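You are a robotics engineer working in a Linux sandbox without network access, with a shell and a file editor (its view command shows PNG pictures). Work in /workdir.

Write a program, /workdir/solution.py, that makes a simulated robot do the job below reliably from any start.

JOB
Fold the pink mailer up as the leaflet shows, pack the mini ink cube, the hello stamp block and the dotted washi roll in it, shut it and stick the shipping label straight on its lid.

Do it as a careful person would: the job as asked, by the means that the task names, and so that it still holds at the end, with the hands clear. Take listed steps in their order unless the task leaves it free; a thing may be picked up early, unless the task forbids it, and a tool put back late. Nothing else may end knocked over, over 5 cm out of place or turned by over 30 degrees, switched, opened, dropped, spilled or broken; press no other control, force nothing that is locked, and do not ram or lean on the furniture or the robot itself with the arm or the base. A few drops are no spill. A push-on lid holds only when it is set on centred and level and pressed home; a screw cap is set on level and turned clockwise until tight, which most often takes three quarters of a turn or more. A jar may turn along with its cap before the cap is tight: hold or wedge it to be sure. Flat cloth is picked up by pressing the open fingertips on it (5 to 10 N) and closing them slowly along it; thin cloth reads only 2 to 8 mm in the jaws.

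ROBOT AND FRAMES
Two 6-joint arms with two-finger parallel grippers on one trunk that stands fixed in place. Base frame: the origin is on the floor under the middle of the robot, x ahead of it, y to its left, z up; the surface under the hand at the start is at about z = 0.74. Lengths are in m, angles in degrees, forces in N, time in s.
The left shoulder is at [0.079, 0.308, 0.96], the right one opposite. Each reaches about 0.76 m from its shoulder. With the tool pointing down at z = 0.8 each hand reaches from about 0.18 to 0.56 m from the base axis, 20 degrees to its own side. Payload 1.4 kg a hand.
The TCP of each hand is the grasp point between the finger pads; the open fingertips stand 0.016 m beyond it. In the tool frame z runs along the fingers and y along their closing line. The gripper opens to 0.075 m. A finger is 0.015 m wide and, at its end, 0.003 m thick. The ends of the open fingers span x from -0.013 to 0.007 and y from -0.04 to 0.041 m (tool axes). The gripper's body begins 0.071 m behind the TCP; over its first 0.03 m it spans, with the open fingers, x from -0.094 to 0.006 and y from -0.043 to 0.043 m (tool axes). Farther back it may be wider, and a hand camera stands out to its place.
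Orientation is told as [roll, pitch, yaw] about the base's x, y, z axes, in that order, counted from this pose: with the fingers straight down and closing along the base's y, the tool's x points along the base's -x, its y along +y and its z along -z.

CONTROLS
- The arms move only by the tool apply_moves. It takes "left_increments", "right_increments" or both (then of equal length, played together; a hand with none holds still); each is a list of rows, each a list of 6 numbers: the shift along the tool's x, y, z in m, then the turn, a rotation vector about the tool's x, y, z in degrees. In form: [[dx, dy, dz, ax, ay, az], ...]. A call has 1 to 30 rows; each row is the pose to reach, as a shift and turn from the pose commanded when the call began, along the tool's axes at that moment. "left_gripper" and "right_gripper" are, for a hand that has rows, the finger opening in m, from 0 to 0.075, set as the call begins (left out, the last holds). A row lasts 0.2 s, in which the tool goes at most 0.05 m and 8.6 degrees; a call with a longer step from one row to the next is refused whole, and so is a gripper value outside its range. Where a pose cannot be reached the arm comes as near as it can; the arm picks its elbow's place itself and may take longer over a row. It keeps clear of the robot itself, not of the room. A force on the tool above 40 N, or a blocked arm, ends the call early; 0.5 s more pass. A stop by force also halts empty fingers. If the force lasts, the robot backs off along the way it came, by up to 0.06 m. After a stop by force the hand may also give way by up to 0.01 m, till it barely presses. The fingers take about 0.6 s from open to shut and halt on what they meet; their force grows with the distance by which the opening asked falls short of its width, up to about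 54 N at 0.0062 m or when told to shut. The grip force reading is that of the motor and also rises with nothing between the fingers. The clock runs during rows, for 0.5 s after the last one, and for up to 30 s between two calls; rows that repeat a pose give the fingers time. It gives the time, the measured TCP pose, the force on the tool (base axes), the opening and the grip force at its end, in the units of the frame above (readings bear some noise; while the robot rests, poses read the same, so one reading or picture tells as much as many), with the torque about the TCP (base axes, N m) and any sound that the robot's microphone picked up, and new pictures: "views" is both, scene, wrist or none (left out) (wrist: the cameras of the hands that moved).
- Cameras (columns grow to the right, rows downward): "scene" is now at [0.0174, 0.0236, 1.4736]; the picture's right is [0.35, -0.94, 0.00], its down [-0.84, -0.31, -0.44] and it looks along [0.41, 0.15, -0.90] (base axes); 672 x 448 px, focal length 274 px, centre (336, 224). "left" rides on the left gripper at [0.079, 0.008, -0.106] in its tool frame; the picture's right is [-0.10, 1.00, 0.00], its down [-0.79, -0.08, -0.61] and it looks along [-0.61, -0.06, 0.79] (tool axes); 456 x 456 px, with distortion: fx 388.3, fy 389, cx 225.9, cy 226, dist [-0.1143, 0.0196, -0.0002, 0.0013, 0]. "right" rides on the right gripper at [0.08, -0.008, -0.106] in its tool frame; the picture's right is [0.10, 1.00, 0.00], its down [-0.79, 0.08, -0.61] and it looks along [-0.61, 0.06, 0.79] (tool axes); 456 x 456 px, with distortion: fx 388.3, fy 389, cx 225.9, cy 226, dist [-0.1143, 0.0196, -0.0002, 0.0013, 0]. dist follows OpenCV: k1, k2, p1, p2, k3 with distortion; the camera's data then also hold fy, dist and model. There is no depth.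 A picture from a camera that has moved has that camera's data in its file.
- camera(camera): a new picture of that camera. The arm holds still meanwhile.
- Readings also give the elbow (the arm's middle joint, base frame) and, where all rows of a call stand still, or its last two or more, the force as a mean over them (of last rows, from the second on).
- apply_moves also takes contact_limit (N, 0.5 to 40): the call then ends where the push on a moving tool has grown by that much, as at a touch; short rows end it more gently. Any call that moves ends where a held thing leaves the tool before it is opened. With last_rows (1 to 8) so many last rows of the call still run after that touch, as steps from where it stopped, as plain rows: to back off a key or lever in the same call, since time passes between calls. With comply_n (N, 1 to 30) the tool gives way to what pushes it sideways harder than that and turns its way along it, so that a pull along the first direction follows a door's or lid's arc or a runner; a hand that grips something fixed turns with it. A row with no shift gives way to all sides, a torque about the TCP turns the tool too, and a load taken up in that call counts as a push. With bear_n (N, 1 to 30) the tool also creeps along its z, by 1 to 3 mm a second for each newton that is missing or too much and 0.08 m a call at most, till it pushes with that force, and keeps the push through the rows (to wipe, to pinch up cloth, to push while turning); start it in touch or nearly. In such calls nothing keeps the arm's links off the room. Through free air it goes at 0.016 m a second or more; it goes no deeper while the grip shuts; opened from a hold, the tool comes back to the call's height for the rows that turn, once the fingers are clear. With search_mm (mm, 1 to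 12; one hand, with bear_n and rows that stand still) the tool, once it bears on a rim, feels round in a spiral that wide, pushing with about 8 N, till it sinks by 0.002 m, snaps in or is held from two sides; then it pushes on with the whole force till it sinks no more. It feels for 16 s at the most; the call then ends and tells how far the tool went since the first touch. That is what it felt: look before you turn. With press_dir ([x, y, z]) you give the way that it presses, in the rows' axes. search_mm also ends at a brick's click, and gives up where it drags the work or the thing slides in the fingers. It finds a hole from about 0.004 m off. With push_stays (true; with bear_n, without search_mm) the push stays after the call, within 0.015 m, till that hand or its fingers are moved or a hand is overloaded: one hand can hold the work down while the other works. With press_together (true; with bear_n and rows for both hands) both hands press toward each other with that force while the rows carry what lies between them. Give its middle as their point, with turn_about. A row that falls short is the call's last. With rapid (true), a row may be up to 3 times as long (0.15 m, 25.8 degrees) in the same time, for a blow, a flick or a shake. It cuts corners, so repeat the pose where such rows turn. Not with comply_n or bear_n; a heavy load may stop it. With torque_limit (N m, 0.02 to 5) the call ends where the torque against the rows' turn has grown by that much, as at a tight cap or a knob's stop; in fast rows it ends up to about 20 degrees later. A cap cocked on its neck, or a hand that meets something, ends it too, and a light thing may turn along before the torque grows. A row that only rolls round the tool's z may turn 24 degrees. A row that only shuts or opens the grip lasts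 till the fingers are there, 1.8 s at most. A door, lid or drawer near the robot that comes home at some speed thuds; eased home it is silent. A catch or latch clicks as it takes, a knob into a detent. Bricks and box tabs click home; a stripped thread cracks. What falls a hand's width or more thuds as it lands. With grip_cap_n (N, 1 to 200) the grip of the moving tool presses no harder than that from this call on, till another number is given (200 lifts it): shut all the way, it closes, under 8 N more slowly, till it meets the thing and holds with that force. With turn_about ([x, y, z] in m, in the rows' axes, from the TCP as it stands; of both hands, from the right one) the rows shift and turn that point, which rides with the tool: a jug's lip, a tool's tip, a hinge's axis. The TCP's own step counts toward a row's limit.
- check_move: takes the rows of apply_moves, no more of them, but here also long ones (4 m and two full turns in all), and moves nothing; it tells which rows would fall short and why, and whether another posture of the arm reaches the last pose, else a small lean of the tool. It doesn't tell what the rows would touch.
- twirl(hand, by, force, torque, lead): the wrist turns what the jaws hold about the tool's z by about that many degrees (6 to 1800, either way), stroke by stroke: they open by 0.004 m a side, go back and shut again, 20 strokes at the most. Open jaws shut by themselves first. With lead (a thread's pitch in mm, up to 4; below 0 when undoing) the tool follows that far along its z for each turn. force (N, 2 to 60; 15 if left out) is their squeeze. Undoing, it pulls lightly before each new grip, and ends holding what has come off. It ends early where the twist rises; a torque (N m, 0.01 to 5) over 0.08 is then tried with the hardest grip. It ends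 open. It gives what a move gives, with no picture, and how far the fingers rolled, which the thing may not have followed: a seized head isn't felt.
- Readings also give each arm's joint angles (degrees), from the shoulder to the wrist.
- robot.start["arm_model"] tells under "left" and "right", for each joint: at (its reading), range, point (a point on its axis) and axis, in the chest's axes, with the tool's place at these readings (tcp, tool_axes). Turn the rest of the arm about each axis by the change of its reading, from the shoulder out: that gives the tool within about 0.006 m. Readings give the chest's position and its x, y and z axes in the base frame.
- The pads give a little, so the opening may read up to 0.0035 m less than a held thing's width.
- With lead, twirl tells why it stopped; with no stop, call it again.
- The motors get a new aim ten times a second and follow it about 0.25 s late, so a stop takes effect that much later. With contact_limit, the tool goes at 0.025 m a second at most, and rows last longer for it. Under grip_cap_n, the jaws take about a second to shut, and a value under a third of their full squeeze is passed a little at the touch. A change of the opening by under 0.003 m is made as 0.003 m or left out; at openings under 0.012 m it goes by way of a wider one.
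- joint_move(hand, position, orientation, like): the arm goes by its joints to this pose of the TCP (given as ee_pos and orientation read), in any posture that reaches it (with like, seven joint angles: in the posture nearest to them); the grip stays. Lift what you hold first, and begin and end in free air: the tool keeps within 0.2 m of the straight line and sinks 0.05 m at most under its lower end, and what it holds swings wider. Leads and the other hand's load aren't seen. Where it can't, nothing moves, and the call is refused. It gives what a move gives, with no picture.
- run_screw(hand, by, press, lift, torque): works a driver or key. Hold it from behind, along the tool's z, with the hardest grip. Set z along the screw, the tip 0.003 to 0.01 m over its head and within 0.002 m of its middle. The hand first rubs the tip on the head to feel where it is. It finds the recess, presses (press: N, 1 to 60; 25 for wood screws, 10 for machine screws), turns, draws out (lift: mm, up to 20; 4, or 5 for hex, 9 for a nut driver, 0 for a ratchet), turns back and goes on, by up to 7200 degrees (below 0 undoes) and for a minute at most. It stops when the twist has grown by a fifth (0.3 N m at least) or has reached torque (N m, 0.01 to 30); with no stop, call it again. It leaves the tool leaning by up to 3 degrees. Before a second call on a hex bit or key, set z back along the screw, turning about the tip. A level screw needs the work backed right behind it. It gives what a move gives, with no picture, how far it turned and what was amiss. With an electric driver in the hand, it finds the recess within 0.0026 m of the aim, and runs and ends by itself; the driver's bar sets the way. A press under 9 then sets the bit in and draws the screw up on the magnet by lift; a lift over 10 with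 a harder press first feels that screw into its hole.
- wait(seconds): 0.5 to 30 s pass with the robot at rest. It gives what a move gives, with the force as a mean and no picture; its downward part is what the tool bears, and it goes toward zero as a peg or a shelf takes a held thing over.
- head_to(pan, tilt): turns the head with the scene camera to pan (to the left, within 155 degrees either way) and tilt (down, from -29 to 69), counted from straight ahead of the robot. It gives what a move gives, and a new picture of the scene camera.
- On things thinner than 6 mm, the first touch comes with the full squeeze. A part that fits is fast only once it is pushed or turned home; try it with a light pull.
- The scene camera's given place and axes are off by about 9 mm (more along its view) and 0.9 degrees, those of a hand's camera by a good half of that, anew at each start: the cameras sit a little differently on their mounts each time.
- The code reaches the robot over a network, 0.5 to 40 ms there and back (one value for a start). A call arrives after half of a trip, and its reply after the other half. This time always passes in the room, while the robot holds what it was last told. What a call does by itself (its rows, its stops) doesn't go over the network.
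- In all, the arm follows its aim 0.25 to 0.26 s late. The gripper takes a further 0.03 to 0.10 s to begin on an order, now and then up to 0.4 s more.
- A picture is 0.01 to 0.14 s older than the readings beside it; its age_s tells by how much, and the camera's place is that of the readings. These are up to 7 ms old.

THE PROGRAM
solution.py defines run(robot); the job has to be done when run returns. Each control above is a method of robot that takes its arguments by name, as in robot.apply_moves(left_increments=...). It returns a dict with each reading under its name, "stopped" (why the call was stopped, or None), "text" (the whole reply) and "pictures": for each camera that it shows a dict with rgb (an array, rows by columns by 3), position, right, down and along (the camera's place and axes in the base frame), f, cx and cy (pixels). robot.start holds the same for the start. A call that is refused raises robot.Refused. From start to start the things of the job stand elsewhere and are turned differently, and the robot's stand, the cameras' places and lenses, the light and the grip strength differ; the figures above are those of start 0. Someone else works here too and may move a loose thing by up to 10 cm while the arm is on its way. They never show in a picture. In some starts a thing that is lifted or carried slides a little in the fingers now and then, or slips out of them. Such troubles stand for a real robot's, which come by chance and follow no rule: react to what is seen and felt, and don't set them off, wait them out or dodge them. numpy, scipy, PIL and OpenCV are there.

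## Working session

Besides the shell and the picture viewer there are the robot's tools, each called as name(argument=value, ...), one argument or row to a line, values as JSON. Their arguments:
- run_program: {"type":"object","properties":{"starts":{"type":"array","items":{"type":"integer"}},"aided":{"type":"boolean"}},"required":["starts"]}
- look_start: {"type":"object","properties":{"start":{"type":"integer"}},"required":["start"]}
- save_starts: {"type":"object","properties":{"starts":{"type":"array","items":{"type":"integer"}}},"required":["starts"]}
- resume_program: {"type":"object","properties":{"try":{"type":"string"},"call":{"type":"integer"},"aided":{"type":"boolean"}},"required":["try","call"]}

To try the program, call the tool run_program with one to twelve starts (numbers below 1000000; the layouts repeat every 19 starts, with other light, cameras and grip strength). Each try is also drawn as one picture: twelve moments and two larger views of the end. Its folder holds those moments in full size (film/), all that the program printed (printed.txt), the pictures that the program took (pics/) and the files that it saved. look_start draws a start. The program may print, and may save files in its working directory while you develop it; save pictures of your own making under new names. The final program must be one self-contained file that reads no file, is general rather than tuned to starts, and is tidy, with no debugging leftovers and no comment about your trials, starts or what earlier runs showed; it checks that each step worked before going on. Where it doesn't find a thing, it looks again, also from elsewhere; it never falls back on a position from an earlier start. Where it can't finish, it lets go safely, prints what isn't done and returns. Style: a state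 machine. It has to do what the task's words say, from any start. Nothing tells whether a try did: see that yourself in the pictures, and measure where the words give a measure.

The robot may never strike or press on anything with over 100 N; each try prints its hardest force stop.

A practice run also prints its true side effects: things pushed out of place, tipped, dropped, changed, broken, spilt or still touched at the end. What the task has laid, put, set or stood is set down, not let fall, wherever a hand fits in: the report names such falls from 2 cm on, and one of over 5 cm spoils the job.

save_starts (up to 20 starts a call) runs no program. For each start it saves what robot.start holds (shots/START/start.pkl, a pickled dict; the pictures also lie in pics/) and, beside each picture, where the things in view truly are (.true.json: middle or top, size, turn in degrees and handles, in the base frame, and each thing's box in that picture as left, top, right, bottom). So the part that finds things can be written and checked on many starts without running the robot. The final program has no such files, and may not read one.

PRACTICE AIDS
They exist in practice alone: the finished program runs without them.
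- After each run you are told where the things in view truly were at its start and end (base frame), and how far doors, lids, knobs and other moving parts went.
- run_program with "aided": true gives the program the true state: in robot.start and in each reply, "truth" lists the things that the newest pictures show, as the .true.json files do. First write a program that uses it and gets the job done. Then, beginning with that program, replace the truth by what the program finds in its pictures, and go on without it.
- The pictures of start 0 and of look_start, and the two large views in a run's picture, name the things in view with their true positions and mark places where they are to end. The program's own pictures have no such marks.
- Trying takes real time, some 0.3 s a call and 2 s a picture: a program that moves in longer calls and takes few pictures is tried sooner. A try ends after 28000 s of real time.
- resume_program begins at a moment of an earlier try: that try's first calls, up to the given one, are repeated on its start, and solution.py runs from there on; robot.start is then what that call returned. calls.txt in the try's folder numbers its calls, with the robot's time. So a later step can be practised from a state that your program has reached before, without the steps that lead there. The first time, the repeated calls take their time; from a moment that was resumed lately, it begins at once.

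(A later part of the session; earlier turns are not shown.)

View /workdir/tmp/m.png

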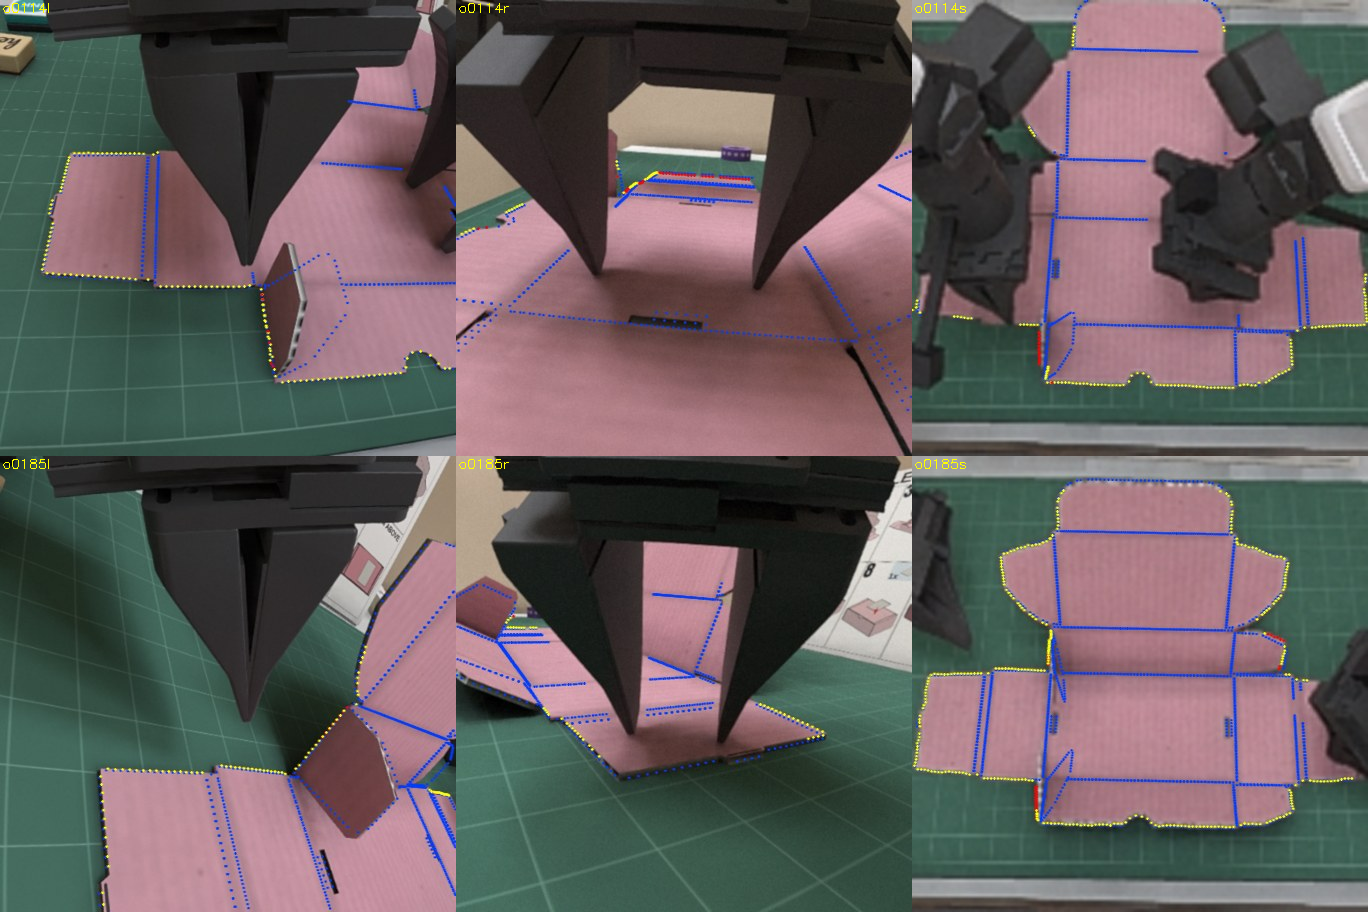

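```bash
cd /workdir && sed -n 60,135p dev/strokes.py | cut -c1-260
```

```text
    P=St((-51.5,45,22),90,(42,90),at=(6,0,0))
    h.go(shifted(P,vec(4,0,8)),gap=10,speed=25); h.go(P,speed=30); h.b.grip(h.h,0,grip_cap_n=30); h.st('pinch'); h.go(P,push=(0,0,-14)); h.st('down')
U=lambda a:vec(cos(a),sin(a))
def S(o,t,i,r): return vec(83.2,1.35)+53.1*U(o)+6.9*U(o+t)+r*U(o+t+i)+1.8*U(o+t+i-90)
def SP(p,g=50,l=-2):
    lean=np.interp(p[0],(120,165),(22,0))
    return St((-28,*p),180,(lean,180),(l,90),at=(6,-g/2-1,0))
def side_up(h,R=31):
    P=SP; s=h.h
    def T(o,t,i,r,l):
        a=o+t+i; fl=101-l
        return P(S(o,t,i,r) if a>fl else S(o,t,i,52)-(52-r)*U(fl),l=l)
    def Fm(o,t,i,r,mo,mt):
        p=S(o,t,i,r); a=p-vec(83.2,1.35); c=a-53.1*U(o); return vec(0,*np.linalg.solve([[-a[1],a[0]],[-c[1],c[0]]],[mo,mt]))
    def F(a,n,t=1): return vec(0,*(t*U(a+90)-n*U(a)))
    def seat(N): h.go(P((202,4)),P((200,1)),speed=50); h.go(P((196,.5)),speed=20,push=(0,-.5,-1)); h.go(P((195,.5)),push=(0,-N,-1))
    def C(a,r=57): return P(vec(138,.3)+r*U(a))
    h.swing(P((204,70)),50); h.go(P((204,10))); h.b.view('scene')
    for k in range(3):
        seat(4); h.go(C(13),speed=20,push=(0,-4,0)); h.go(*[C(13,58)]*5,C(13,64),push=[(0,-f,0) for f in(2,1.3,.8,.4,0,0)])
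        seat(5); A=range(5,76,5)
        h.path([C(a) for a in A],[F(min(a,42),np.interp(a,(30,60,75),(6,4,2.5)),.5) for a in A]); h.st('curl')
        h.go(P((175,45)),P((202,40))); h.st('rest')
        if ang(s+' top')>10: break
    h.go(P((200,12),l=10))
    for Q in(((0,30,5),(0,38,8),(3,42,10),(10,48,11),(20,50,11),(30,50,11),(40,52,11)),((50,54,12),(60,58,12),(70,62,13),(78,66,13),(84,72,13))):
        h.path([T(*q,R,np.interp(q[0],(40,80),(10,0))) for q in Q],[Fm(*q,R if sum(q)>91 else 52,80,65) for q in Q],speed=45); h.st(str(Q[-1]))
def side_down(h):
    for t,i,g,R,f,cap in((78,35,50,31,-3,30),(85,52,38,33,-3,30),(90,62,31,37,-2,30),(90,68,27,40,-1,30),(90,84,13,43,1.5,45),(90,90,10,45,-7,45),(90,90,0,45,-7,30)):
        h.go(SP(S(89,t,i,R),max(g,9)),push=(0,.5,f),gap=g,grip_cap_n=cap); h.st(f'i{i} g{g} F{h.b.reply[h.h+"_grasp_force"]}')
    h.go(h.here()); h.go(h.here(),gap=30); h.st('open')
def padpose(p,az,g,lean,tilt,cam=90):
    s=about(vec(*p),tilt*vec(-sin(az),cos(az),0))@stance(p,az+cam,lean,az+cam)
    k=-np.sign(s[:3,1]@vec(cos(az),sin(az),0))
    return s@frame((-6*(lean>0),k*g/2,0))
def back_pry(h):
    P=lambda a,out=0,dz=0:padpose((51.5+163*cos(a),67.4+out,163*sin(a)+dz),90,60,max(25,a),6)
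    F=lambda a,n,t:(-t*sin(a),-n,t*cos(a))
    for N in(5.5,6.5,5):
        h.go(P(0,8,18),gap=60); h.go(P(0,7,1),speed=40); h.go(P(0,3,0),speed=20,push=F(0,.5,-1)); h.go(P(0,0,0),push=F(0,N,-.7))
        A=list(range(4,49,4)); h.go(*[P(a) for a in A],push=[F(a,N,1) for a in A]); h.st('top'); h.wait(1.5)
        A=list(range(44,19,-4)); h.go(*[P(a) for a in A],P(20,10),push=[F(a,N*(a-20)/28,0) for a in A]); h.st('rest')
        if ang('back')>8: break
    h.go(P(20,20,40),gap=0)
def BH(a,r=168,y=52,off=0):
    lean,depth,tow=keys(a,(20,56,9,102),(55,55,5,97),(85,54,1,88),(125,40,0,86))
    return St(on('lid',(51.5+r,y,-depth-off),back=a),180,(lean,tow),at=(6,0,0))
def back_raise(h):
    h.go(shifted(BH(9),vec(0,35,40)),shifted(BH(9),vec(0,35,0))); h.go(BH(9)); h.b.view('left')
    h.go(*[BH(a) for a in range(15,76,6)],speed=90); h.st('75')
    h.go(*[BH(a) for a in range(65,24,-10)],speed=120); h.st('rest')
def hold_flap(h):
    H=lambda z:St((-5,152,z),90,(42,90))
    h.go(shifted(h.here(),25*EZ),H(25),gap=75); h.go(H(5),speed=40); h.go(H(3),push=(0,0,-14))
def back_over(h,a,f,first):
    Q=lambda a:BH(a,44,40,max(0,140-a)*.5)
    if first: h.go(*[BH(a) for a in range(35,136,10)],speed=90); h.go(Q(135))
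    else: h.go(*[BH(a,70,40) for a in range(80,136,10)]); h.go(Q(135))
    h.go(Q(a),speed=20,push=(-f*sin(a)*.4,0,f*cos(a))); h.st(f'f{f}'); h.wait(8); h.st('8s')
    h.go(*[Q(a) for a in range(140,79,-10)]); h.st('off')
def pinch_front(h,y=38):
    P=lambda z:St((-51.5,y,z),90,(42,90),at=(6,0,0))
    h.swing(P(80),34); h.go(P(27)); h.b.settle(h.h); h.b.grip(h.h,0,grip_cap_n=30); h.go(P(27),push=(0,0,-14)); h.st('pinch')
def front_ear(h,e0):
    def E(e):
        lean,tow,z=keys(e,(-20,36,118,12),(60,42,110,12),(110,48,90,16),(160,50,80,20))
        return St(on('left front ear',(-51.5-z,80+38,-3-4*abs(sin(e))),front=89,left_front_ear=e),90,(lean,tow))
    h.swing(shifted(E(e0-22),vec(0,25,40))); h.go(shifted(E(e0-22),vec(0,15,0)),E(e0-22))
    for A in(np.linspace(e0-10,50,6),(60,70,80,90),range(100,161,10)):
        h.go(*[E(e) for e in A],push=[1.2*vec(cos(e),-sin(e),0) for e in A]); h.st('ear%d'%A[-1])
    h.wait(8); h.go(*[E(e) for e in range(150,59,-10)]); h.st('off'); h.by(0,50,40)
def release(h,gap=30,up=45):
    h.go(h.here()); h.go(h.here(),gap=gap); h.by(0,0,up); h.b.arms[h.h].in_step=False
def wing(h,top=160,hold=8):
    def E(e):
        lean,tow=keys(e,(0,52,76),(50,56,80),(90,58,105),(120,58,135),(160,58,165))
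```

```bash
cd /workdir && sed -n 40,60p dev/strokes.py | cut -c1-260; grep -l "front" runs/0[3-6]*/printed.txt | tr '\n' ' '; grep -n "82" dev/e_front.py | cut -c1-260
```

```text
    F=lambda a,n,t=.5:(0,-n*cos(a)-t*sin(a),t*cos(a)-n*sin(a))
    h.swing(P(0,55,30))
    for N in(4.5,6):
        h.go(P(0,55,10)); h.go(P(0,54,1),speed=40); h.go(P(0,50),speed=20,push=(0,-.5,-1)); h.go(P(0),push=(0,-N,-.7)); h.b.view(h.h)
        A=range(10,71,10); h.path([P(a) for a in A],[F(a,np.interp(a,(30,70),(N,2))) for a in A],speed=42); h.st('ear70')
        h.go(P(60,60),P(30,62)); h.st('rest')
        if ang('left front ear')>10: break
    h.go(P(5,52,tilt=15),P(5,42,tilt=15),P(25,34,tilt=15),*[P(a,32,tilt=10) for a in range(45,151,15)],push=(0,-.5,0)); h.st('ear150'); h.wait(8)
    h.go(*[P(a,32,tilt=10) for a in range(135,59,-15)]); h.st('off'); h.by(0,5,35)
def handle(h,top=78):
    def P(a,dz=0): return St(on('left front ear',(-82,120,1.35),front=a,left_front_ear=90)+dz*EZ,180,(np.interp(a,(0,80),(0,-20)),180),at=(0,0,-6))
    h.go(P(0,30),gap=34); h.go(P(0)); h.b.settle(h.h); h.b.grip(h.h,0,grip_cap_n=6); h.st('pinched %s'%h.b.reply[h.h+'_grasp_force'])
    for A in(range(3,30,6),range(33,top+1,5)):
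        h.path([P(a) for a in A],[5*vec(sin(a+52),0,cos(a+52)) for a in A],speed=30); h.st(str(A[-1]))
    A=range(top-10,39,-10); h.path([P(a) for a in A],[(0,0,0) for a in A],speed=40); h.go(h.here(),gap=24,grip_cap_n=200); h.by(0,0,40); h.st('free')
def grab_front(h,a0):
    def H(a,dz=0,g=34): return St(on('front',(-51.5-30,45,0),front=a)+dz*EZ,90,(42,90),at=(6,-g/2,0))
    h.go(shifted(H(a0),vec(-28,0,45)),gap=34); h.go(shifted(H(a0),vec(-28,0,0))); h.b.view(h.h)
    def H(a,g=34): return St(on('front',(-104.3,45,0),front=a)-20*EZ,90,(42,90),at=(6,-g/2,0))
    A=np.linspace(a0,90,8); h.path([H(a) for a in A],[2.5*vec(sin(a),0,cos(a)) for a in A],speed=40); h.st('90')
    P=St((-51.5,45,22),90,(42,90),at=(6,0,0))
runs/068_start1/printed.txt 
```

```bash
cd /workdir && for f in runs/0[3-6]*/log.txt; do if grep -q "pinched" $f; then echo $f; grep -A6 "pinched" $f | cut -c1-170 | head -8; fi; done 2>/dev/null | tail -36
```

```text
runs/044_start1/log.txt
[125] pinched 15.1 l[-78.2  78.   25.2] e[ 1.1 -2.   2.8] g2.4 T349,8,4 z1 t1 back:79 lid:-2 lfe:90 ro:2 rbe:-29 rw:-3
[126] 90 l[-60.4  88.1  21.8] e[-39.5   8.1  -1.6] g2.8 T355,13,0 back:78 lid:-4 lo:1 lfe:91 ro:1 rbe:-33 rw:-3
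[127] 90+ l[-60.6  88.3  21.6] e[-39.7   8.3  -1.8] g2.8 T356,13,0 back:78 lid:-4 lo:1 lfe:91 ro:1 rbe:-33 rw:-3
[135] pinch r[-66.  -62.    6.1] e[-14.5 -11.2 -12.2] g0.0 T357,13,0 back:78 lo:1 lfe:91 ro:1 rbe:-34
[138] free l[-20.2  81.3  73.5] e[0.7 1.3 0.1] g23.8 T357,13,0 back:81 lo:1 lfe:90 lbe:-34 lw:4 ro:1
[142] look slr box [356.9  13.2   0.1] T357,13,0 agr 0.74/392 back=80(81) lid=-2 flap=-2 lo=1(1) lfe=90(90) lbe=-34(-34) lw=4(4) ro=1(1) rbe=-31 rw=-4
== checkpoint 142 front t=210.8
runs/048_start1/log.txt
[120] pinched 12.3 l[-79.7  79.9  22.7] e[-0.4 -0.1  0.3] g2.4 T330,2,-10 back:69 lfe:90 ro:1 rfe:1 rbe:-6 rw:-4
[121] 90 l[-56.6  91.6  21.1] e[-35.8  11.6  -2.2] g3.5 T341,5,-16 back:69 lfe:92 ro:1 rfe:1 rbe:-6 rw:-4
[122] 90+ l[-56.2  91.8  20.3] e[-35.3  11.8  -3.1] g3.5 T341,5,-16 back:69 lfe:92 ro:1 rfe:1 rbe:-6 rw:-4
[129] pinch r[-62.6 -68.9   6.9] e[-11.1 -18.1 -11.4] g0.0 T371,-1,-11 z1 t0 back:67 lt:1 li:1 lfe:91 lbe:56 rfe:1
[132] free l[-21.9  80.   73.2] e[-1.   0.  -0.1] g23.8 T371,-1,-11 z1 t0 back:67 lt:1 li:1 lfe:89 lbe:56 rfe:1
[136] look slr box [370.5  -0.9 -11.4] T371,-1,-11 z1 t0 agr 0.62/268 back=68(67) lid=1 flap=-1 lt=1(1) li=1(1) lfe=89(89) lbe=56(56) rfe=1(1) rbe=-6 rw=-3
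== checkpoint 136 front t=204.7
runs/049_start1/log.txt
[66] pinched 9.9 l[-86.   80.2  34.5] e[-4.   0.2 -0.9] g2.4 T352,1,1 lfe:90
[67] 27 l[-64.4  80.5  43.3] e[-3.2  0.5 -1.6] g2.8 T353,2,0 front:20 lfe:90
[68] 78 l[-21.4  81.   35.2] e[-0.7  1.   1.3] g2.8 T353,2,0 front:67 lfe:89
[71] free l[-41.4  81.6  84.1] e[ 2.   1.6 -0.8] g23.8 T353,2,0 front:31 lfe:89
[74] look sl box [352.8   2.   -0.3] T353,2,0 agr 0.89/320 front=29(31) lfe=89(89)
== checkpoint 74 front t=111.0
[81] top l[165.   34.2 126. ] e[ 0.4 -3.8 -2.7] g60.5 T353,2,0 front:31 back:39 lid:11
```

```bash
cd /workdir && sed -n '/^class View/,$p' src/30_vision.py
```

```text
class View:
    """One picture, its lens, and the robot's state when it was taken."""

    def __init__(self, name, picture, joints, swings, gaps):
        self.name, self.rgb = name, np.asarray(picture["rgb"])
        self.joints, self.swings, self.gaps = joints, swings, gaps
        self.focal = vec(picture["f"], picture.get("fy", picture["f"]))
        self.centre = vec(picture["cx"], picture["cy"])
        self.dist = np.asarray(picture.get("dist", np.zeros(5)), float)
        self.given = frame(to_world(picture["position"]), np.array([picture[k] for k in ("right", "down", "along")]).T)
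        self.pose = self.given

    def project(self, points):
        """Pixels of world points; those behind or far beside the camera land well outside the picture."""
        local = (np.asarray(points, float) - self.pose[:3, 3]) @ self.pose[:3, :3]
        flat = local[..., :2] / np.maximum(local[..., 2:], 1.0)
        k1, k2, p1, p2, _ = self.dist
        r2 = np.minimum((flat ** 2).sum(axis=-1, keepdims=True), 2.0)
        skew = 2 * np.clip(flat @ vec(p2, p1), -0.01, 0.01)[..., None]
        return self.centre + self.focal * (flat * (1 + k1 * r2 + k2 * r2 ** 2 + skew) + r2 * vec(p2, p1))

    def rays(self, pixels):
        flat = ((np.asarray(pixels, float) - self.centre) / self.focal).reshape(-1, 1, 2)
        flat = cv2.undistortPoints(flat, np.eye(3), self.dist)[:, 0]
        return np.c_[flat, np.ones(len(flat))] @ self.pose[:3, :3].T

    def on_level(self, pixels, height):
        rays, eye = self.rays(pixels), self.pose[:3, 3]
        return eye + rays * ((height - eye[2]) / np.minimum(rays[:, 2:], -1e-3))

    def inside(self, pixels, margin=0):
        return ((pixels >= margin) & (pixels < vec(*self.rgb.shape[1::-1]) - 1 - margin)).all(axis=-1)

    def colours(self, blur):
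        return cv2.GaussianBlur(self.rgb.astype(np.float32), (0, 0), blur)

    def tinted(self, name):
        """1 where the picture shows the named colour, else 0."""
        hue, richness, value = cv2.split(cv2.cvtColor(self.colours(0.7), cv2.COLOR_RGB2HSV))
        if name == "white":
            return np.float32((richness < 0.12) & (value > 150))
        if name == "black":
            return np.float32(value < 100) * (1 - self.tinted("green"))
        middle, spread, least = TINTS[name]
        return np.float32((np.abs(wrap(hue - middle)) < spread) & (richness > least) & (value > 35))

    def read(self, image, points):
        """An image's values at world points; 0 outside the picture."""
        pixels = self.project(points)
        return sample(image, pixels) * self.inside(pixels)

    def mask_of(self, lumps, grow):
        mask = np.zeros(self.rgb.shape[:2], np.uint8)
        for lump in lumps:
            ahead = (lump - self.pose[:3, 3]) @ self.pose[:3, 2] > 15
            if ahead.sum() >= 3:
                cv2.fillConvexPoly(mask, cv2.convexHull(self.project(lump[ahead]).round().astype(np.int32)), 1)
        return cv2.dilate(mask, np.ones((2 * grow + 1, 2 * grow + 1), np.uint8))


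def sample(image, pixels, order=1):
    return map_coordinates(image, [pixels[..., 1], pixels[..., 0]], order=order, mode="nearest")


def redness(colours):
    """Above zero on the pink card, near zero on grey things, below zero on the green mat."""
    return (colours[..., 0] - colours[..., 1]) / (colours[..., 0] + colours[..., 1] + 20)


def find_fingertips(views):
    """Pixels of the two open fingertips' corners, from pictures with differing backgrounds."""
    view = views[0]
    bright = np.percentile([v.colours(0.6).max(axis=2) for v in views], 85, axis=0)
    to_camera = view.pose @ inverse(CAMERA_MOUNT[view.name])
    across, along = np.meshgrid(np.arange(20, 60, 0.1), np.arange(-22, 18, 0.1))
    pixels = []
    for s in (1, -1):
        grid = view.project(place(to_camera, np.stack([np.full_like(across, 6), s * across, along], axis=-1)))
        patch = sample(bright, grid)
        level = (np.percentile(patch[:60], 8) + np.percentile(patch[100:], 60)) / 2
        _, labels = cv2.connectedComponents((patch < level).astype(np.uint8))
        if not labels[0].any():
            return None
        finger = labels == np.bincount(labels[0][labels[0] > 0]).argmax()
        end = np.flatnonzero(finger.sum(axis=1) > 4).max()
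        if not 35 < end < len(patch) - 5 or finger[end - 30].sum() > 75:
            return None
        pixels.append(grid[end, np.flatnonzero(finger[end - 30]).max() - 15])
    return np.array(pixels)
```

```bash
cd /workdir && python - <<'E'
p='src/40_tracker.py'; s=open(p).read()
a=s.index("    def find_angle("); b=s.index("    def find_edges(")
s=s[:a]+'''    def find_angle(self, views, crease):
        """Searches all of a crease's range for where its panels account best for the pictures' pink and edges."""
        moved = [name for name in PANELS if crease in lineage(name)]
        still = {name: pose for name, pose in self.panels().items() if name not in moved}
        outlines = [place(pose, np.insert(PANELS[name].outline, 2, 1, axis=1)) for name, pose in still.items()]
        angles = np.arange(-16.0, 130.0, 2.0)
        trials = [folded(self.box, {**self.angles, crease: angle}) for angle in angles]
        score = -np.abs(angles - self.angles[crease]) / 400
        for view in views:
            evidence, light = self.evidence(view), np.log(view.colours(1.0)[..., 1] + 10)
            unexplained = np.minimum(evidence, 1.0 - view.mask_of(outlines, 1))
            score += view.read(unexplained, np.array([card_points(poses, moved) for poses in trials])).mean(axis=1)
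            rim, eye = RIMS[crease], view.pose[:3, 3]
            for index, poses in enumerate(trials):
                face = CARD * (place(inverse(poses[crease]), eye)[2] > 0)
                inner, outer = (place(poses[crease], np.insert(rim[:, :2] + way * rim[:, 2:], 2, face, axis=1))
                                for way in (-2.5, 2.5))
                step = np.tanh(np.abs(view.read(light, inner) - view.read(light, outer)) / 0.15)
                shown = (view.read(evidence, inner) > 0.5) & (view.read(np.abs(evidence), outer) > 0.99)
                score[index] += (step * shown * (first_hit(still, eye, inner) > 0.99)).mean()
        self.expect(crease, angles[score.argmax()], 3)
        self.dbg=score

'''+s[b:]
open(p,'w').write(s)
E
cat > dev/fa.py <<'E'
"""fa.py RUN CALL crease guess"""
import sys,pickle,time
from mv import *
for spec in sys.argv[1:]:
    r,n,c,g=spec.split(':'); d=pickle.load(open(rundir(r)+'/u%04d.pkl'%int(n),'rb')); tr=unplain(d['tr']); V=unplain(d['views']); c=[x for x in CREASES if abbr(x)==c][0]
    for v in V: tr.aim(v)
    tr.expect(c,float(g),6); t=time.time(); tr.find_angle(V,c); a=tr.angles[c]; t=time.time()-t; tr.update(V)
    print(spec,'found',a,'then %.0f'%tr.angles[c],'%.1fs'%t, (100*tr.dbg[::3]).astype(int) if hasattr(tr,'dbg') else '')
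E
dev/build.py lib; dev/py dev/fa.py 68:107:lfe:30 68:114:lfe:88 68:114:lfe:30 68:185:lbe:92 68:185:lbe:20 68:175:lbe:92 68:175:rbe:0 68:130:front:38 68:175:back:88 68:82:back:17 67:82:back:17
```

```text
68:107:lfe:30 found 30.0 then 24 0.2s [ 94 121 112 101 104 126 157 196 210 186 160 156 143 123  69  81  77  69  43  40  40  39  35  35  33]
68:114:lfe:88 found 120.0 then 121 0.2s [-216 -211 -216 -223 -221 -202 -195 -186 -183 -174 -164 -154 -137 -135 -130  -88  -64  -40   27    5   24   28   50   46   45]
68:114:lfe:30 found 120.0 then 121 0.2s [-201 -196 -201 -209 -207 -188 -181 -171 -170 -163 -157 -149 -136 -137 -134  -96  -75  -53   12   -8   10   13   36   31   30]
68:185:lbe:92 found 98.0 then 98 0.2s [-176 -183 -185 -152 -154 -135 -104  -51  -44  -19   -5    9   18   17   18   21   32   66   76  104   98   89   90   87   88]
68:185:lbe:20 found 98.0 then 98 0.2s [-158 -165 -167 -134 -136 -117  -86  -36  -32  -10    0   12   18   14   12   12   20   51   58   86   80   71   72   69   70]
68:175:lbe:92 found -12.0 then -15 0.2s [161 199 162 146 133 112  63  68  67  67  66  64  63  62  55  50  48  47  44  34  29  27  27  25  26]
68:175:rbe:0 found 22.0 then 22 0.2s [119 128  71  86  86 105 140 137  80  67  62  64  59  55  45  37  37  32  26  18  14  14  13  10  12]
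68:130:front:38 found 28.0 then 25 0.2s [118 120 122 126 127 138 172 218 191 184 170 158 140 112  78  68  36  38  40  43  44  31  27  18   2]
68:175:back:88 found 90.0 then 87 0.2s [123 106  95  88  90  95 103 102 104 106 116 126 138 152 165 181 197 215 217 195 172 135  54  48  48]
68:82:back:17 found 8.0 then 13 0.2s [100 105 111 122 127 117 103  90  83  78  70  71  71  68  66  63  60  58  55  50  45  39  10 -13 -26]
67:82:back:17 found -6.0 then -0 0.2s [ 98 115 117  99  79  66  54  43  46  48  48  47  49  53  56  55  59  56  53  47  44  39  10 -13 -29]
```

```bash
cd /workdir && cat > dev/ed.py <<'E'
import glob
def sub(a,b,count=1):
    hits=[f for f in sorted(glob.glob('/workdir/src/*.py')) if a in open(f).read()]
    assert len(hits)==1,(len(hits),a[:70]); s=open(hits[0]).read(); assert count==0 or s.count(a)==count,(s.count(a),a[:70]); open(hits[0],'w').write(s.replace(a,b))
def redef(head,new):
    """replaces the def/class that begins with head (with its indentation)"""
    hits=[f for f in sorted(glob.glob('/workdir/src/*.py')) if '\n'+head in open(f).read()]
    assert len(hits)==1,(len(hits),head); s=open(hits[0]).read(); assert s.count('\n'+head)==1,head
    L=s.split('\n'); i=[k for k,l in enumerate(L) if l.startswith(head)][0]; ind=len(head)-len(head.lstrip()); j=i+1
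    while j<len(L) and (not L[j].strip() or len(L[j])-len(L[j].lstrip())>ind): j+=1
    while not L[j-1].strip(): j-=1
    if not new.strip():
        while j<len(L)-1 and not L[j].strip(): j+=1
    open(hits[0],'w').write('\n'.join(L[:i]+(new.strip('\n').split('\n') if new.strip() else [])+L[j:]))
E
dev/py - <<'E'
from ed import *
sub("np.arange(-16.0, 130.0, 2.0)","np.arange(-14.0, 95.0, 2.0)")
sub("        self.dbg=score\n","")
sub("bend_back_wall_over(self.worker, 146 + 3 * self.failures, 8 + 2 * self.failures)","bend_back_wall_over(self.worker, 149 + self.failures, 9 + 2 * self.failures)")
sub("""    angles = np.arange(start + 3, 80, 5)
    hand.stroke(map(pose, angles), [5 * vec(sin(angle + 52), 0, cos(angle + 52)) for angle in angles], 30)
    hand.stroke(map(pose, (68, 58, 48)), np.zeros((3, 3)), 40)""","""    angles = np.linspace(start + 3, 92, 18)
    hand.stroke(map(pose, angles), [5 * vec(sin(angle + 42), 0, cos(angle + 42)) for angle in angles], 30)
    hand.dwell(3)
    hand.stroke(map(pose, (82, 72, 62)), np.zeros((3, 3)), 40)""")
redef("def raise_front_wall(",'''
def raise_front_wall(hand):
    """Pushes the half raised front wall upright with one finger and takes hold of it."""
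    def pose(front):
        x, y, z = on("front", (-104.3, 45, 0), front=front)
        return stance((x, y, max(z - 20, 6)), 90, (42, 90), at=(6, -28, 0))

    angles = np.linspace(hand.tracker.angles["front"], 90, 8)
    hand.approach(shifted(pose(angles[0]), vec(-9, 0, 45)), 56)
    hand.go(shifted(pose(angles[0]), vec(-9, 0, 0)))
    hand.stroke(map(pose, angles), [(3, 0, 2 * cos(angle)) for angle in angles], 40)
    hand.go(shifted(on_front_wall(22), vec(16, 0, 9)), gap=32, push=(2, 0, 0), speed=25)
    hand.go(shifted(on_front_wall(22), vec(4, 0, 8)), gap=10, speed=25)
    hand.go(on_front_wall(22), speed=30)
    pinch_wall(hand)
''')
E
dev/build.py dev fail=2 from=68:114
```

```text
(no output)
```

resume_program(
  try="068_start1",
  call=114,
  aided=true,
)

```text
start 1: the program ran to its end; ended at 347 s after 135 calls; force stops 0; side effects: km box front is still touched; picture: runs/069_start1/film.png
truly, at the start (base frame, m): pink mailer middle [0.352, 0.001, 0.75], turned -89.0 degrees; mini ink cube middle [0.571, 0.204, 0.758], turned 100.0 degrees; pink mailer inside top [0.356, 0.001, 0.752], turned -89.0 degrees; hello stamp block middle [0.514, 0.273, 0.758], turned 81.0 degrees; dotted washi roll middle [0.395, 0.386, 0.757], turned 137.0 degrees; shipping label middle [0.446, -0.313, 0.824], turned -89.0 degrees; pink mailer right front ear middle [0.277, -0.102, 0.75], turned to -0.0 degrees (shut 90.0, open 0.0); pink mailer front wall middle [0.274, 0.0, 0.75], turned to 0.0 degrees (shut 90.0, open 0.0); pink mailer right outer wall middle [0.353, -0.109, 0.75], turned to 0.0 degrees (shut 90.0, open 0.0); pink mailer right wall top middle [0.354, -0.139, 0.75], turned to -0.0 degrees (shut 90.0, open 0.0);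 pink mailer right inner wall middle [0.354, -0.168, 0.75], turned to -0.0 degrees (shut 90.0, open 0.0); pink mailer right back ear middle [0.43, -0.1, 0.75], turned to 0.0 degrees (shut 90.0, open 0.0); pink mailer left front ear middle [0.274, 0.102, 0.75], turned to -0.0 degrees (shut 90.0, open 0.0); pink mailer back wall middle [0.43, 0.002, 0.75], turned to -0.0 degrees (shut 90.0, open 0.0); green project mat middle [0.427, 0.002, 0.744], turned -89.0 degrees; pink mailer left inner wall middle [0.35, 0.17, 0.75], turned to -0.0 degrees (shut 90.0, open 0.0)
truly, at the end (base frame, m): pink mailer middle [0.362, 0.001, 0.75], turned -88.0 degrees; mini ink cube middle [0.593, 0.261, 0.758], turned 90.0 degrees; pink mailer inside top [0.366, 0.001, 0.752], turned -88.0 degrees; hello stamp block middle [0.514, 0.273, 0.758], turned 81.0 degrees; dotted washi roll middle [0.395, 0.386, 0.757], turned 137.0 degrees; shipping label middle [0.447, -0.313, 0.824], turned -89.0 degrees; pink mailer left inner wall middle [0.36, 0.092, 0.806], turned to 60.0 degrees (shut 90.0, open 0.0); pink mailer front wall middle [0.309, -0.001, 0.777], turned to 86.4 degrees (shut 90.0, open 0.0); pink mailer right front ear middle [0.312, -0.103, 0.776], turned to 0.0 degrees (shut 90.0, open 0.0); pink mailer left front ear middle [0.329, 0.08, 0.777], turned to 88.3 degrees (shut 90.0, open 0.0); pink mailer left wall top middle [0.359, 0.117, 0.795], turned to 52.3 degrees (shut 90.0, open 0.0); pink mailer left outer wall middle [0.359, 0.101, 0.771], turned to 50.6 degrees (shut 90.0, open 0.0); pink mailer left back ear middle [0.391, 0.082, 0.777], turned to 88.6 degrees (shut 90.0, open 0.0); pink mailer left lid wing middle [0.416, 0.093, 0.854], turned to 0.0 degrees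 (shut 90.0, open 0.0); pink mailer right outer wall middle [0.365, -0.109, 0.751], turned to 1.0 degrees (shut 90.0, open 0.0); pink mailer back wall middle [0.415, 0.002, 0.777], turned to 86.5 degrees (shut 90.0, open 0.0)
truly, parts that move: pink mailer right front ear turns from 90 (shut) to 0 (open) degrees: -0 at the start, -0 to -0 on the way, 0 at the end; pink mailer front wall turns from 90 (shut) to 0 (open) degrees: 0 at the start, 0 to 86.7 on the way, 86.4 at the end; pink mailer right outer wall turns from 90 (shut) to 0 (open) degrees: 0 at the start, 0 to 1 on the way, 1 at the end; pink mailer right wall top turns from 90 (shut) to 0 (open) degrees: -0 at the start, -0.2 to -0 on the way, -0.2 at the end; pink mailer right inner wall turns from 90 (shut) to 0 (open) degrees: -0 at the start, -0 to 0.2 on the way, 0.2 at the end; pink mailer right back ear turns from 90 (shut) to 0 (open) degrees: 0 at the start, -9.8 to 0 on the way, -9.8 at the end; pink mailer left front ear turns from 90 (shut) to 0 (open) degrees: -0 at the start, -0 to 154.8 on the way, 88.3 at the end; pink mailer back wall turns from 90 (shut) to 0 (open) degrees: -0 at the start, -0 to 147.1 on the way, 86.5 at the end
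side_wall: the mailer does not look as expected
side_wall: the left hand finds no free way
```

```bash
cd /workdir && dev/lg 69; W=150 G='lift_front_wall|bend_back_wall_over l|raise_front|pinch|side_wall|side_flap l|lrs|!!' dev/lg 69 120 300 | grep -v let_go
```

```text
114 lift_front;131 stand_back;161 first_back_ear;182 stand_front;209 side_wall;!! side_wall: the mailer does not look as expected;248 side_wall left f1;!! side_wall: the left hand finds no free way;248 END side_wall;

[249] end  front:86 back:86 lo:51 lt:52 li:60 lfe:88 lbe:89 lw:0 ro:1 rfe:0 :T362,1,2 teal:593,261,9,90 tan:514,273,9,81 purple:395,386,8,137 white:447,-313,75,-89
[122] lift_front_wall/pinch l[-83 79 40] e[-0.7 -0.7 4.2] F[0 -0 -3] g2.4 lfe:91
[123] lift_front/lift_front_wall l[-15 81 28] e[-2.2 1.1 3.2] F[3 -0 -4] g2.8 front:75 lfe:90
[125] lift_front/lift_front_wall l[-26 81 39] e[6.4 0.7 -2 ] F[-1 -0 0] g2.8 front:56 lfe:91
[131] look lrs box [352.2   1.1  -0.7] T353,0,0 agr 0.81 131/59/190 front=39(41) back=28~5(26) li=-1 lfe=124~6(91)
[152] stand_back/bend_back_wall_over l[-57 50 123] e[3.4 -1.8 2 ] F[-0 1 -0] g0.0 front:40 back:129 lid:8 rbe:-1 :T353,1,0 z1 t0
[153] stand_back/bend_back_wall_over l[28 37 48] e[-0.9 -2.5 12.6] F[0 -2 -4] g0.0 front:41 back:123 lid:2 ro:0 :T353,1,0
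[154] stand_back/bend_back_wall_over l[18 38 36] e[-2.7 -1.5 11.6] F[-1 -2 -12] g0.0 back:141 lbe:-7
[156] stand_back/bend_back_wall_over l[60 41 48] e[1.4 1.2 0.1] F[-0 -1 -0] g0.0 front:40 back:90 lid:1 lo:0 lbe:-10 :T353,1,0 z1 t0
[157] stand_back/bend_back_wall_over l[74 40 48] e[-0.4 0.5 -0.1] F[0 -1 -0] g0.0 back:86 rbe:-10
[158] stand_back/bend_back_wall_over l[72 151 46] e[-2.1 1.1 -2.2] F[0 -0 0] g0.0 back:85 lt:0 ro:0
[161] look lrs box [352.5   1.2  -0.4] T353,1,0 z1 t0 agr 0.79 63/37/336 front=38(40) back=86(85) lo=1(0) li=-1(-0) lfe=124~6 lbe=-0~2(-10) ro=-1(0) r
[171] look lrs box [353.3   1.2  -0.3] T354,1,0 z1 t0 agr 0.83 94/47/326 front=38(40) back=69(69) lid=1 lfe=123~6 lbe=94~3(94) lw=1(0) ro=-1(-0) rbe=-
[182] look lrs box [353.1   1.5  -0.3] T354,1,0 z1 t0 agr 0.83 0/45/356 front=38(40) back=86(87) lid=1(2) lfe=122~7 lbe=94~5(94) lw=1(0) ro=-1(-0) rbe
[200] stand_front/raise_front_wall r[-78 -43 16] e[-2.9 -2.3 -0.9] F[1 1 -1] g56.0 back:86
[201] stand_front/raise_front_wall r[-24 -36 40] e[0.6 4.5 1.4] F[3 -1 1] g56.3 front:85 lo:-1 lt:0 li:1 :T358,1,1 z2 t0
[202] stand_front/raise_front_wall r[-34 -38 38] e[1.2 2.5 2.6] F[2 -0 -1] g32.5 front:80 lid:1 li:0 :T363,1,2
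[203] stand_front/raise_front_wall r[-51 -39 34] e[-3.2 2 -0.2] F[0 -1 1] g9.5 front:75 :T363,1,2 z1 t0
[204] stand_front/raise_front_wall r[-52 -37 31] e[-0.2 3.8 4.7] F[1 0 -2] g9.5 front:74 :T363,1,2
[205] pinch_wall/pinch r[-44 -36 32] e[7.6 4.4 5.6] F[-0 -0 -1] g2.8 front:87 back:85 :T362,1,2
[206] raise_front_wall/pinch_wall r[-44 -36 32] e[7.3 4.2 5.7] F[-0 0 -15] g2.8 front:86
[209] look lrs box [360.4   2.    1.2] T362,1,2 agr 0.85 174/9/243 front=95~3(86) back=85(85) flap=-1 lfe=122~8(91) lbe=88~3(94) lw=1 ro=-1(0) rbe=-2~
== 209 side_wall left f0 t=304.4
[217] side_wall/curl_side_flap l[-24 206 9] e[-2 0.5 -1.3] F[0 0 1] g0.0 
[221] side_wall/curl_side_flap l[-25 195 12] e[-2.7 0.8 -1.2] F[0 -4 1] g0.0 lo:3 lt:3 li:2
[222] side_wall/curl_side_flap l[-24 203 14] e[-2 1.2 -0.8] F[0 -0 0] g0.0 lo:0 lt:1 li:1
[226] side_wall/curl_side_flap l[-22 153 57] e[-0.3 -0.4 0.7] F[0 -2 -2] g0.0 lt:64 li:14
[227] side_wall/curl_side_flap l[-22 207 39] e[0.2 3.8 -1 ] F[-0 -1 1] g0.0 lo:1 lt:30 li:1
[230] look lrs box [361.8   1.3   1.4] T362,1,2 agr 0.84 68/0/264 front=95~5(86) back=86(85) flap=-1 lo=-0(1) lt=28~2(30) li=0(1) lfe=122~9(91) lbe=86
[231] side_wall/raise_side_wall l[-23 201 12] e[-1.4 0.4 -0.1] F[0 -0 -0] g0.0 
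[232] side_wall/raise_side_wall l[-22 122 74] e[0.6 1.9 -0.7] F[-0 -2 -1] g0.0 lo:33 lt:63 li:9
[233] side_wall/raise_side_wall l[-22 115 76] e[0.1 1.9 -2 ] F[-0 -1 0] g15.7 lo:43 lt:68 li:10
[234] side_wall/raise_side_wall l[-22 108 78] e[0.1 2 -1.4] F[-0 -1 -1] g32.9 lo:54 lt:70
[235] side_wall/raise_side_wall l[-22 77 66] e[0.4 -1.3 -0.6] F[-0 -0 -1] g49.7 lo:83 lt:79
[236] side_wall/roll_side_wall l[-21 72 53] e[1.1 -2.2 3.9] F[1 1 -5] g50.0 back:87 lo:88 lt:89 li:16 lbe:107
[237] side_wall/roll_side_wall l[-23 71 33] e[-0.4 -1.6 -2.9] F[-0 1 -1] g39.9 back:88 lt:94 li:43 lfe:89 lbe:89
[238] side_wall/roll_side_wall l[-23 72 25] e[-0.5 -2 -0.7] F[-0 1 -1] g31.8 lo:89 lt:98 li:52
[239] side_wall/roll_side_wall l[-22 73 22] e[0.2 -1 0.4] F[-0 0 -1] g26.9 li:58
[240] side_wall/roll_side_wall l[-23 78 22] e[-0.2 0.4 7 ] F[1 -0 -4] g13.6 back:87 lo:90 lt:70 li:104 lfe:92 lbe:93 ro:1
[241] side_wall/roll_side_wall l[-22 79 19] e[0.8 -1.6 7.3] F[1 -0 -12] g11.2 li:108 lfe:91 lbe:91
[242] side_wall/roll_side_wall l[-22 80 19] e[0.7 -0.5 6.6] F[1 -0 -12] g8.8 lt:69 li:111 lfe:90 lbe:90
[243] side_wall/roll_side_wall l[-22 81 18] e[0.6 0.5 6.5] F[1 -1 -5] g8.8 
[244] side_wall/roll_side_wall l[-22 80 14] e[0.2 -0.2 1.6] F[0 -0 -1] g29.7 lo:89 lt:72 li:96 lfe:89 lbe:89
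[245] side_wall/roll_side_wall l[-24 80 76] e[-1.5 -0.1 -0.9] F[0 -0 0] g29.7 back:85 lo:51 lt:52 li:60 lfe:88
[248] look lrs box [361.6   1.    1.4] T362,1,2 agr 0.59 137/0/117 front=98~6(86) back=86(86) flap=-1 lo=51(51) lt=91~4(52) li=90~4(60) lfe=90~4(88) l
[248] look lrs box [ 436.1    3.6 -137.4] T362,1,2 agr 0.06 13/0/32 front=96(86) back=94(86) lo=71~2(51) lt=90~4(52) li=90~4(60) lfe=90~4(88) lbe=90~4
!! side_wall: the mailer does not look as expected
== 248 side_wall left f1 t=345.9
!! side_wall: the left hand finds no free way
== 248 END side_wall t=345.9
```

```bash
cd /workdir && for f in runs/0[5-6]*/log.txt; do if grep -q "i35 g50" $f; then echo $f; grep -A10 "i35 g50" $f | sed -E 's/ (rfe|rbe|lw|rw|ro|lid):-?[0-9]\b//g' | cut -c1-170 | head -11; fi; done 2>/dev/null | tail -40; dev/py dev/mont.py 3 1 runs/069_start1/o0230{l,r,s}.jpg
```

```text
runs/052_start1/log.txt
[179] i35 g50 F0.1 l[-20.7  73.1  50.6] e[ 1.8 -0.7  1.4] g49.7 T355,2,0 front:89 back:85 lo:86 lt:89 li:19 lfe:89 lbe:92
[180] i52 g38 F0.0 l[-20.9  71.4  36.8] e[ 1.5 -1.5  1.2] g39.5 T355,2,0 front:89 back:85 lo:89 lt:96 li:34 lfe:89 lbe:92
[181] i62 g31 F1.0 l[-20.6  71.1  27.8] e[ 1.8 -3.   1.9] g31.1 T355,2,0 front:89 back:86 lo:89 lt:98 li:46 lfe:89 lbe:91
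[182] i68 g27 F0.4 l[-20.1  72.2  24. ] e[ 2.4 -2.1  2.8] g26.9 T355,2,0 front:89 back:86 lo:90 lt:98 li:54 lfe:90 lbe:92
[183] i80 g16 F25.8 l[-20.2  75.1  23.5] e[ 2.3 -1.7  5.3] g19.2 T355,2,0 front:89 back:86 lo:91 lt:86 li:76 lfe:93 lbe:92
[184] i90 g0 F16.9 l[-20.6  77.7  24. ] e[ 1.8 -2.5  7. ] g12.6 T355,2,0 front:89 back:86 lo:91 lt:70 li:104 lfe:93 lbe:92
[185] i90 g0 F20.4 l[-21.9  79.6  20.6] e[ 0.6 -0.4  9.6] g9.5 T355,2,0 front:89 back:85 lo:90 lt:78 li:102 lfe:90 lbe:90
  call 186 apply_moves {'heard': 'click'}
[186] i90 g0 F37.1 l[-21.2  80.   21.1] e[ 1.2 -0.  10. ] g8.8 T355,2,0 front:89 back:86 lo:90 lt:80 li:101 lfe:90 lbe:90
[188] open l[-24.6  82.   12.2] e[-2.2  2.   1.2] g29.7 T355,2,0 front:89 back:89 lo:90 lt:80 li:99 lfe:89 lbe:89
[193] look lrs box [355.3   2.6  -0.2] T355,2,0 agr 0.62/248 front=89(89) back=88(89) lo=88(90) lt=80(80) li=99(99) lfe=89(89) lbe=89(89) ro=1(1) rbe=-6
runs/054_start1/log.txt
[256] i35 g50 F0.0 r[-19.1 -73.7  48.1] e[ 3.3  0.1 -1.1] g50.4 T352,3,1 front:90 back:89 lo:90 lt:80 li:99 ro:87 rt:94 ri:15 rfe:96 rbe:102
[257] i52 g38 F0.2 r[-19.9 -69.7  35.5] e[ 2.5  3.3 -0.1] g37.4 T352,3,1 front:90 back:90 lo:90 lt:80 li:99 ro:89 rt:98 ri:31 rfe:95 rbe:95
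[258] i62 g31 F0.5 r[-19.8 -69.7  25.8] e[ 2.7  4.4 -0.1] g32.5 T352,3,1 front:90 back:90 lo:90 lt:80 li:99 ro:89 rt:98 ri:45 rfe:92 rbe:92
[259] i68 g27 F0.5 r[-19.3 -72.   22.9] e[3.2 2.3 1.7] g26.6 T352,3,1 front:90 back:90 lo:90 lt:80 li:99 ro:89 rt:98 ri:54 rfe:92 rbe:92
[260] i80 g16 F16.8 r[-19.5 -74.3  22.2] e[3.  2.4 4. ] g18.9 T352,3,1 front:90 back:90 lo:90 lt:80 li:99 ro:90 rt:85 ri:78 rfe:91 rbe:91
[261] i90 g0 F15.9 r[-18.8 -75.9  22.6] e[3.6 4.2 5.6] g16.8 T352,3,1 front:90 back:90 lo:90 lt:80 li:99 ro:90 rt:80 ri:86 rfe:91 rbe:91
  call 262 apply_moves {'right hand out of reach, approached as far as the arm can': "row 2 (row 2: the arm would meet the robot's body; short by 0.016 m and 3.0 degrees)
ses}, speed, {hand: push}, None if gap is None else {hand: gap}, **options)
    ~~~~~~~~~~~^^^^^^^^^^^^^^^^^^^^^^^^^^^^^^^^^^^^^^^^^^^^^^^^^^^^^^^^^^^^^^^^^^^^^^^^^^^^^^^^^^^^^
  File "solution.py", line 778, in follow
    self.play(joint_paths, pushes, grips, **options)
runs/055_start1/log.txt
[257] i35 g50 F0.1 r[-19.1 -73.6  48. ] e[ 3.4  0.3 -1.2] g50.4 T352,3,1 front:90 back:89 lo:90 lt:80 li:99 lfe:89 lbe:89 ro:88 ri:15 rfe:96
[258] i52 g38 F0.3 r[-20.  -69.7  35.8] e[2.4 3.2 0.2] g40.3 T352,3,1 front:90 back:90 lo:90 lt:80 li:99 lfe:89 lbe:90 ro:90 ri:30 rfe:96
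[259] i62 g31 F0.5 r[-20.5 -70.5  26.7] e[2.  3.6 0.8] g29.7 T352,3,1 front:90 back:90 lo:90 lt:80 li:99 lfe:89 lbe:90 ro:89 ri:47 rfe:93
[260] i68 g27 F0.6 r[-20.1 -71.8  22.7] e[2.4 2.5 1.5] g26.9 T352,3,1 front:90 back:90 lo:90 lt:80 li:99 lfe:89 lbe:90 ro:89 ri:54 rfe:92
[261] i84 g13 F21.1 r[-19.8 -75.8  22.5] e[2.7 1.8 7.9] g16.1 T352,3,1 front:90 back:90 lo:90 lt:80 li:99 lfe:89 lbe:90 ro:90 ri:91 rfe:92
  call 262 apply_moves {'stopped': 'stopped in row 1 (right hand): the held thing left the tool; the commanded pose is now the measured one', 'heard': 'click', 'stopped i
[263] i90 g10 F0.9 r[-26.5 -79.6   4.2] e[-4.   1.  -7.8] g9.8 T352,3,0 front:90 back:90 lo:90 lt:80 li:99 lfe:89 lbe:90 ro:90 ri:98 rfe:90
[264] i90 g0 F31.3 r[-26.4 -79.9   4.3] e[-3.9  0.2 -7.7] g8.8 T352,3,0 front:90 back:90 lo:90 lt:80 li:99 lfe:89 lbe:90 ro:90 ri:98 rfe:90
[266] open r[-25.6 -80.7   6.6] e[-3.2 -0.7 -5.4] g29.7 T352,3,0 front:90 back:90 lo:90 lt:80 li:99 lfe:89 lbe:90 ro:90 ri:97 rfe:90
[271] look lrs box [351.7   2.5   0.5] T352,3,0 agr 0.60/252 front=90(90) back=89(90) lid=-1 flap=-1 lo=90(90) lt=80(80) li=99(99) lfe=89 lbe=90 ro=89(90) rt=82(82) ri=97
== checkpoint 271 side t=409.4
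(456, 1368, 3)
```

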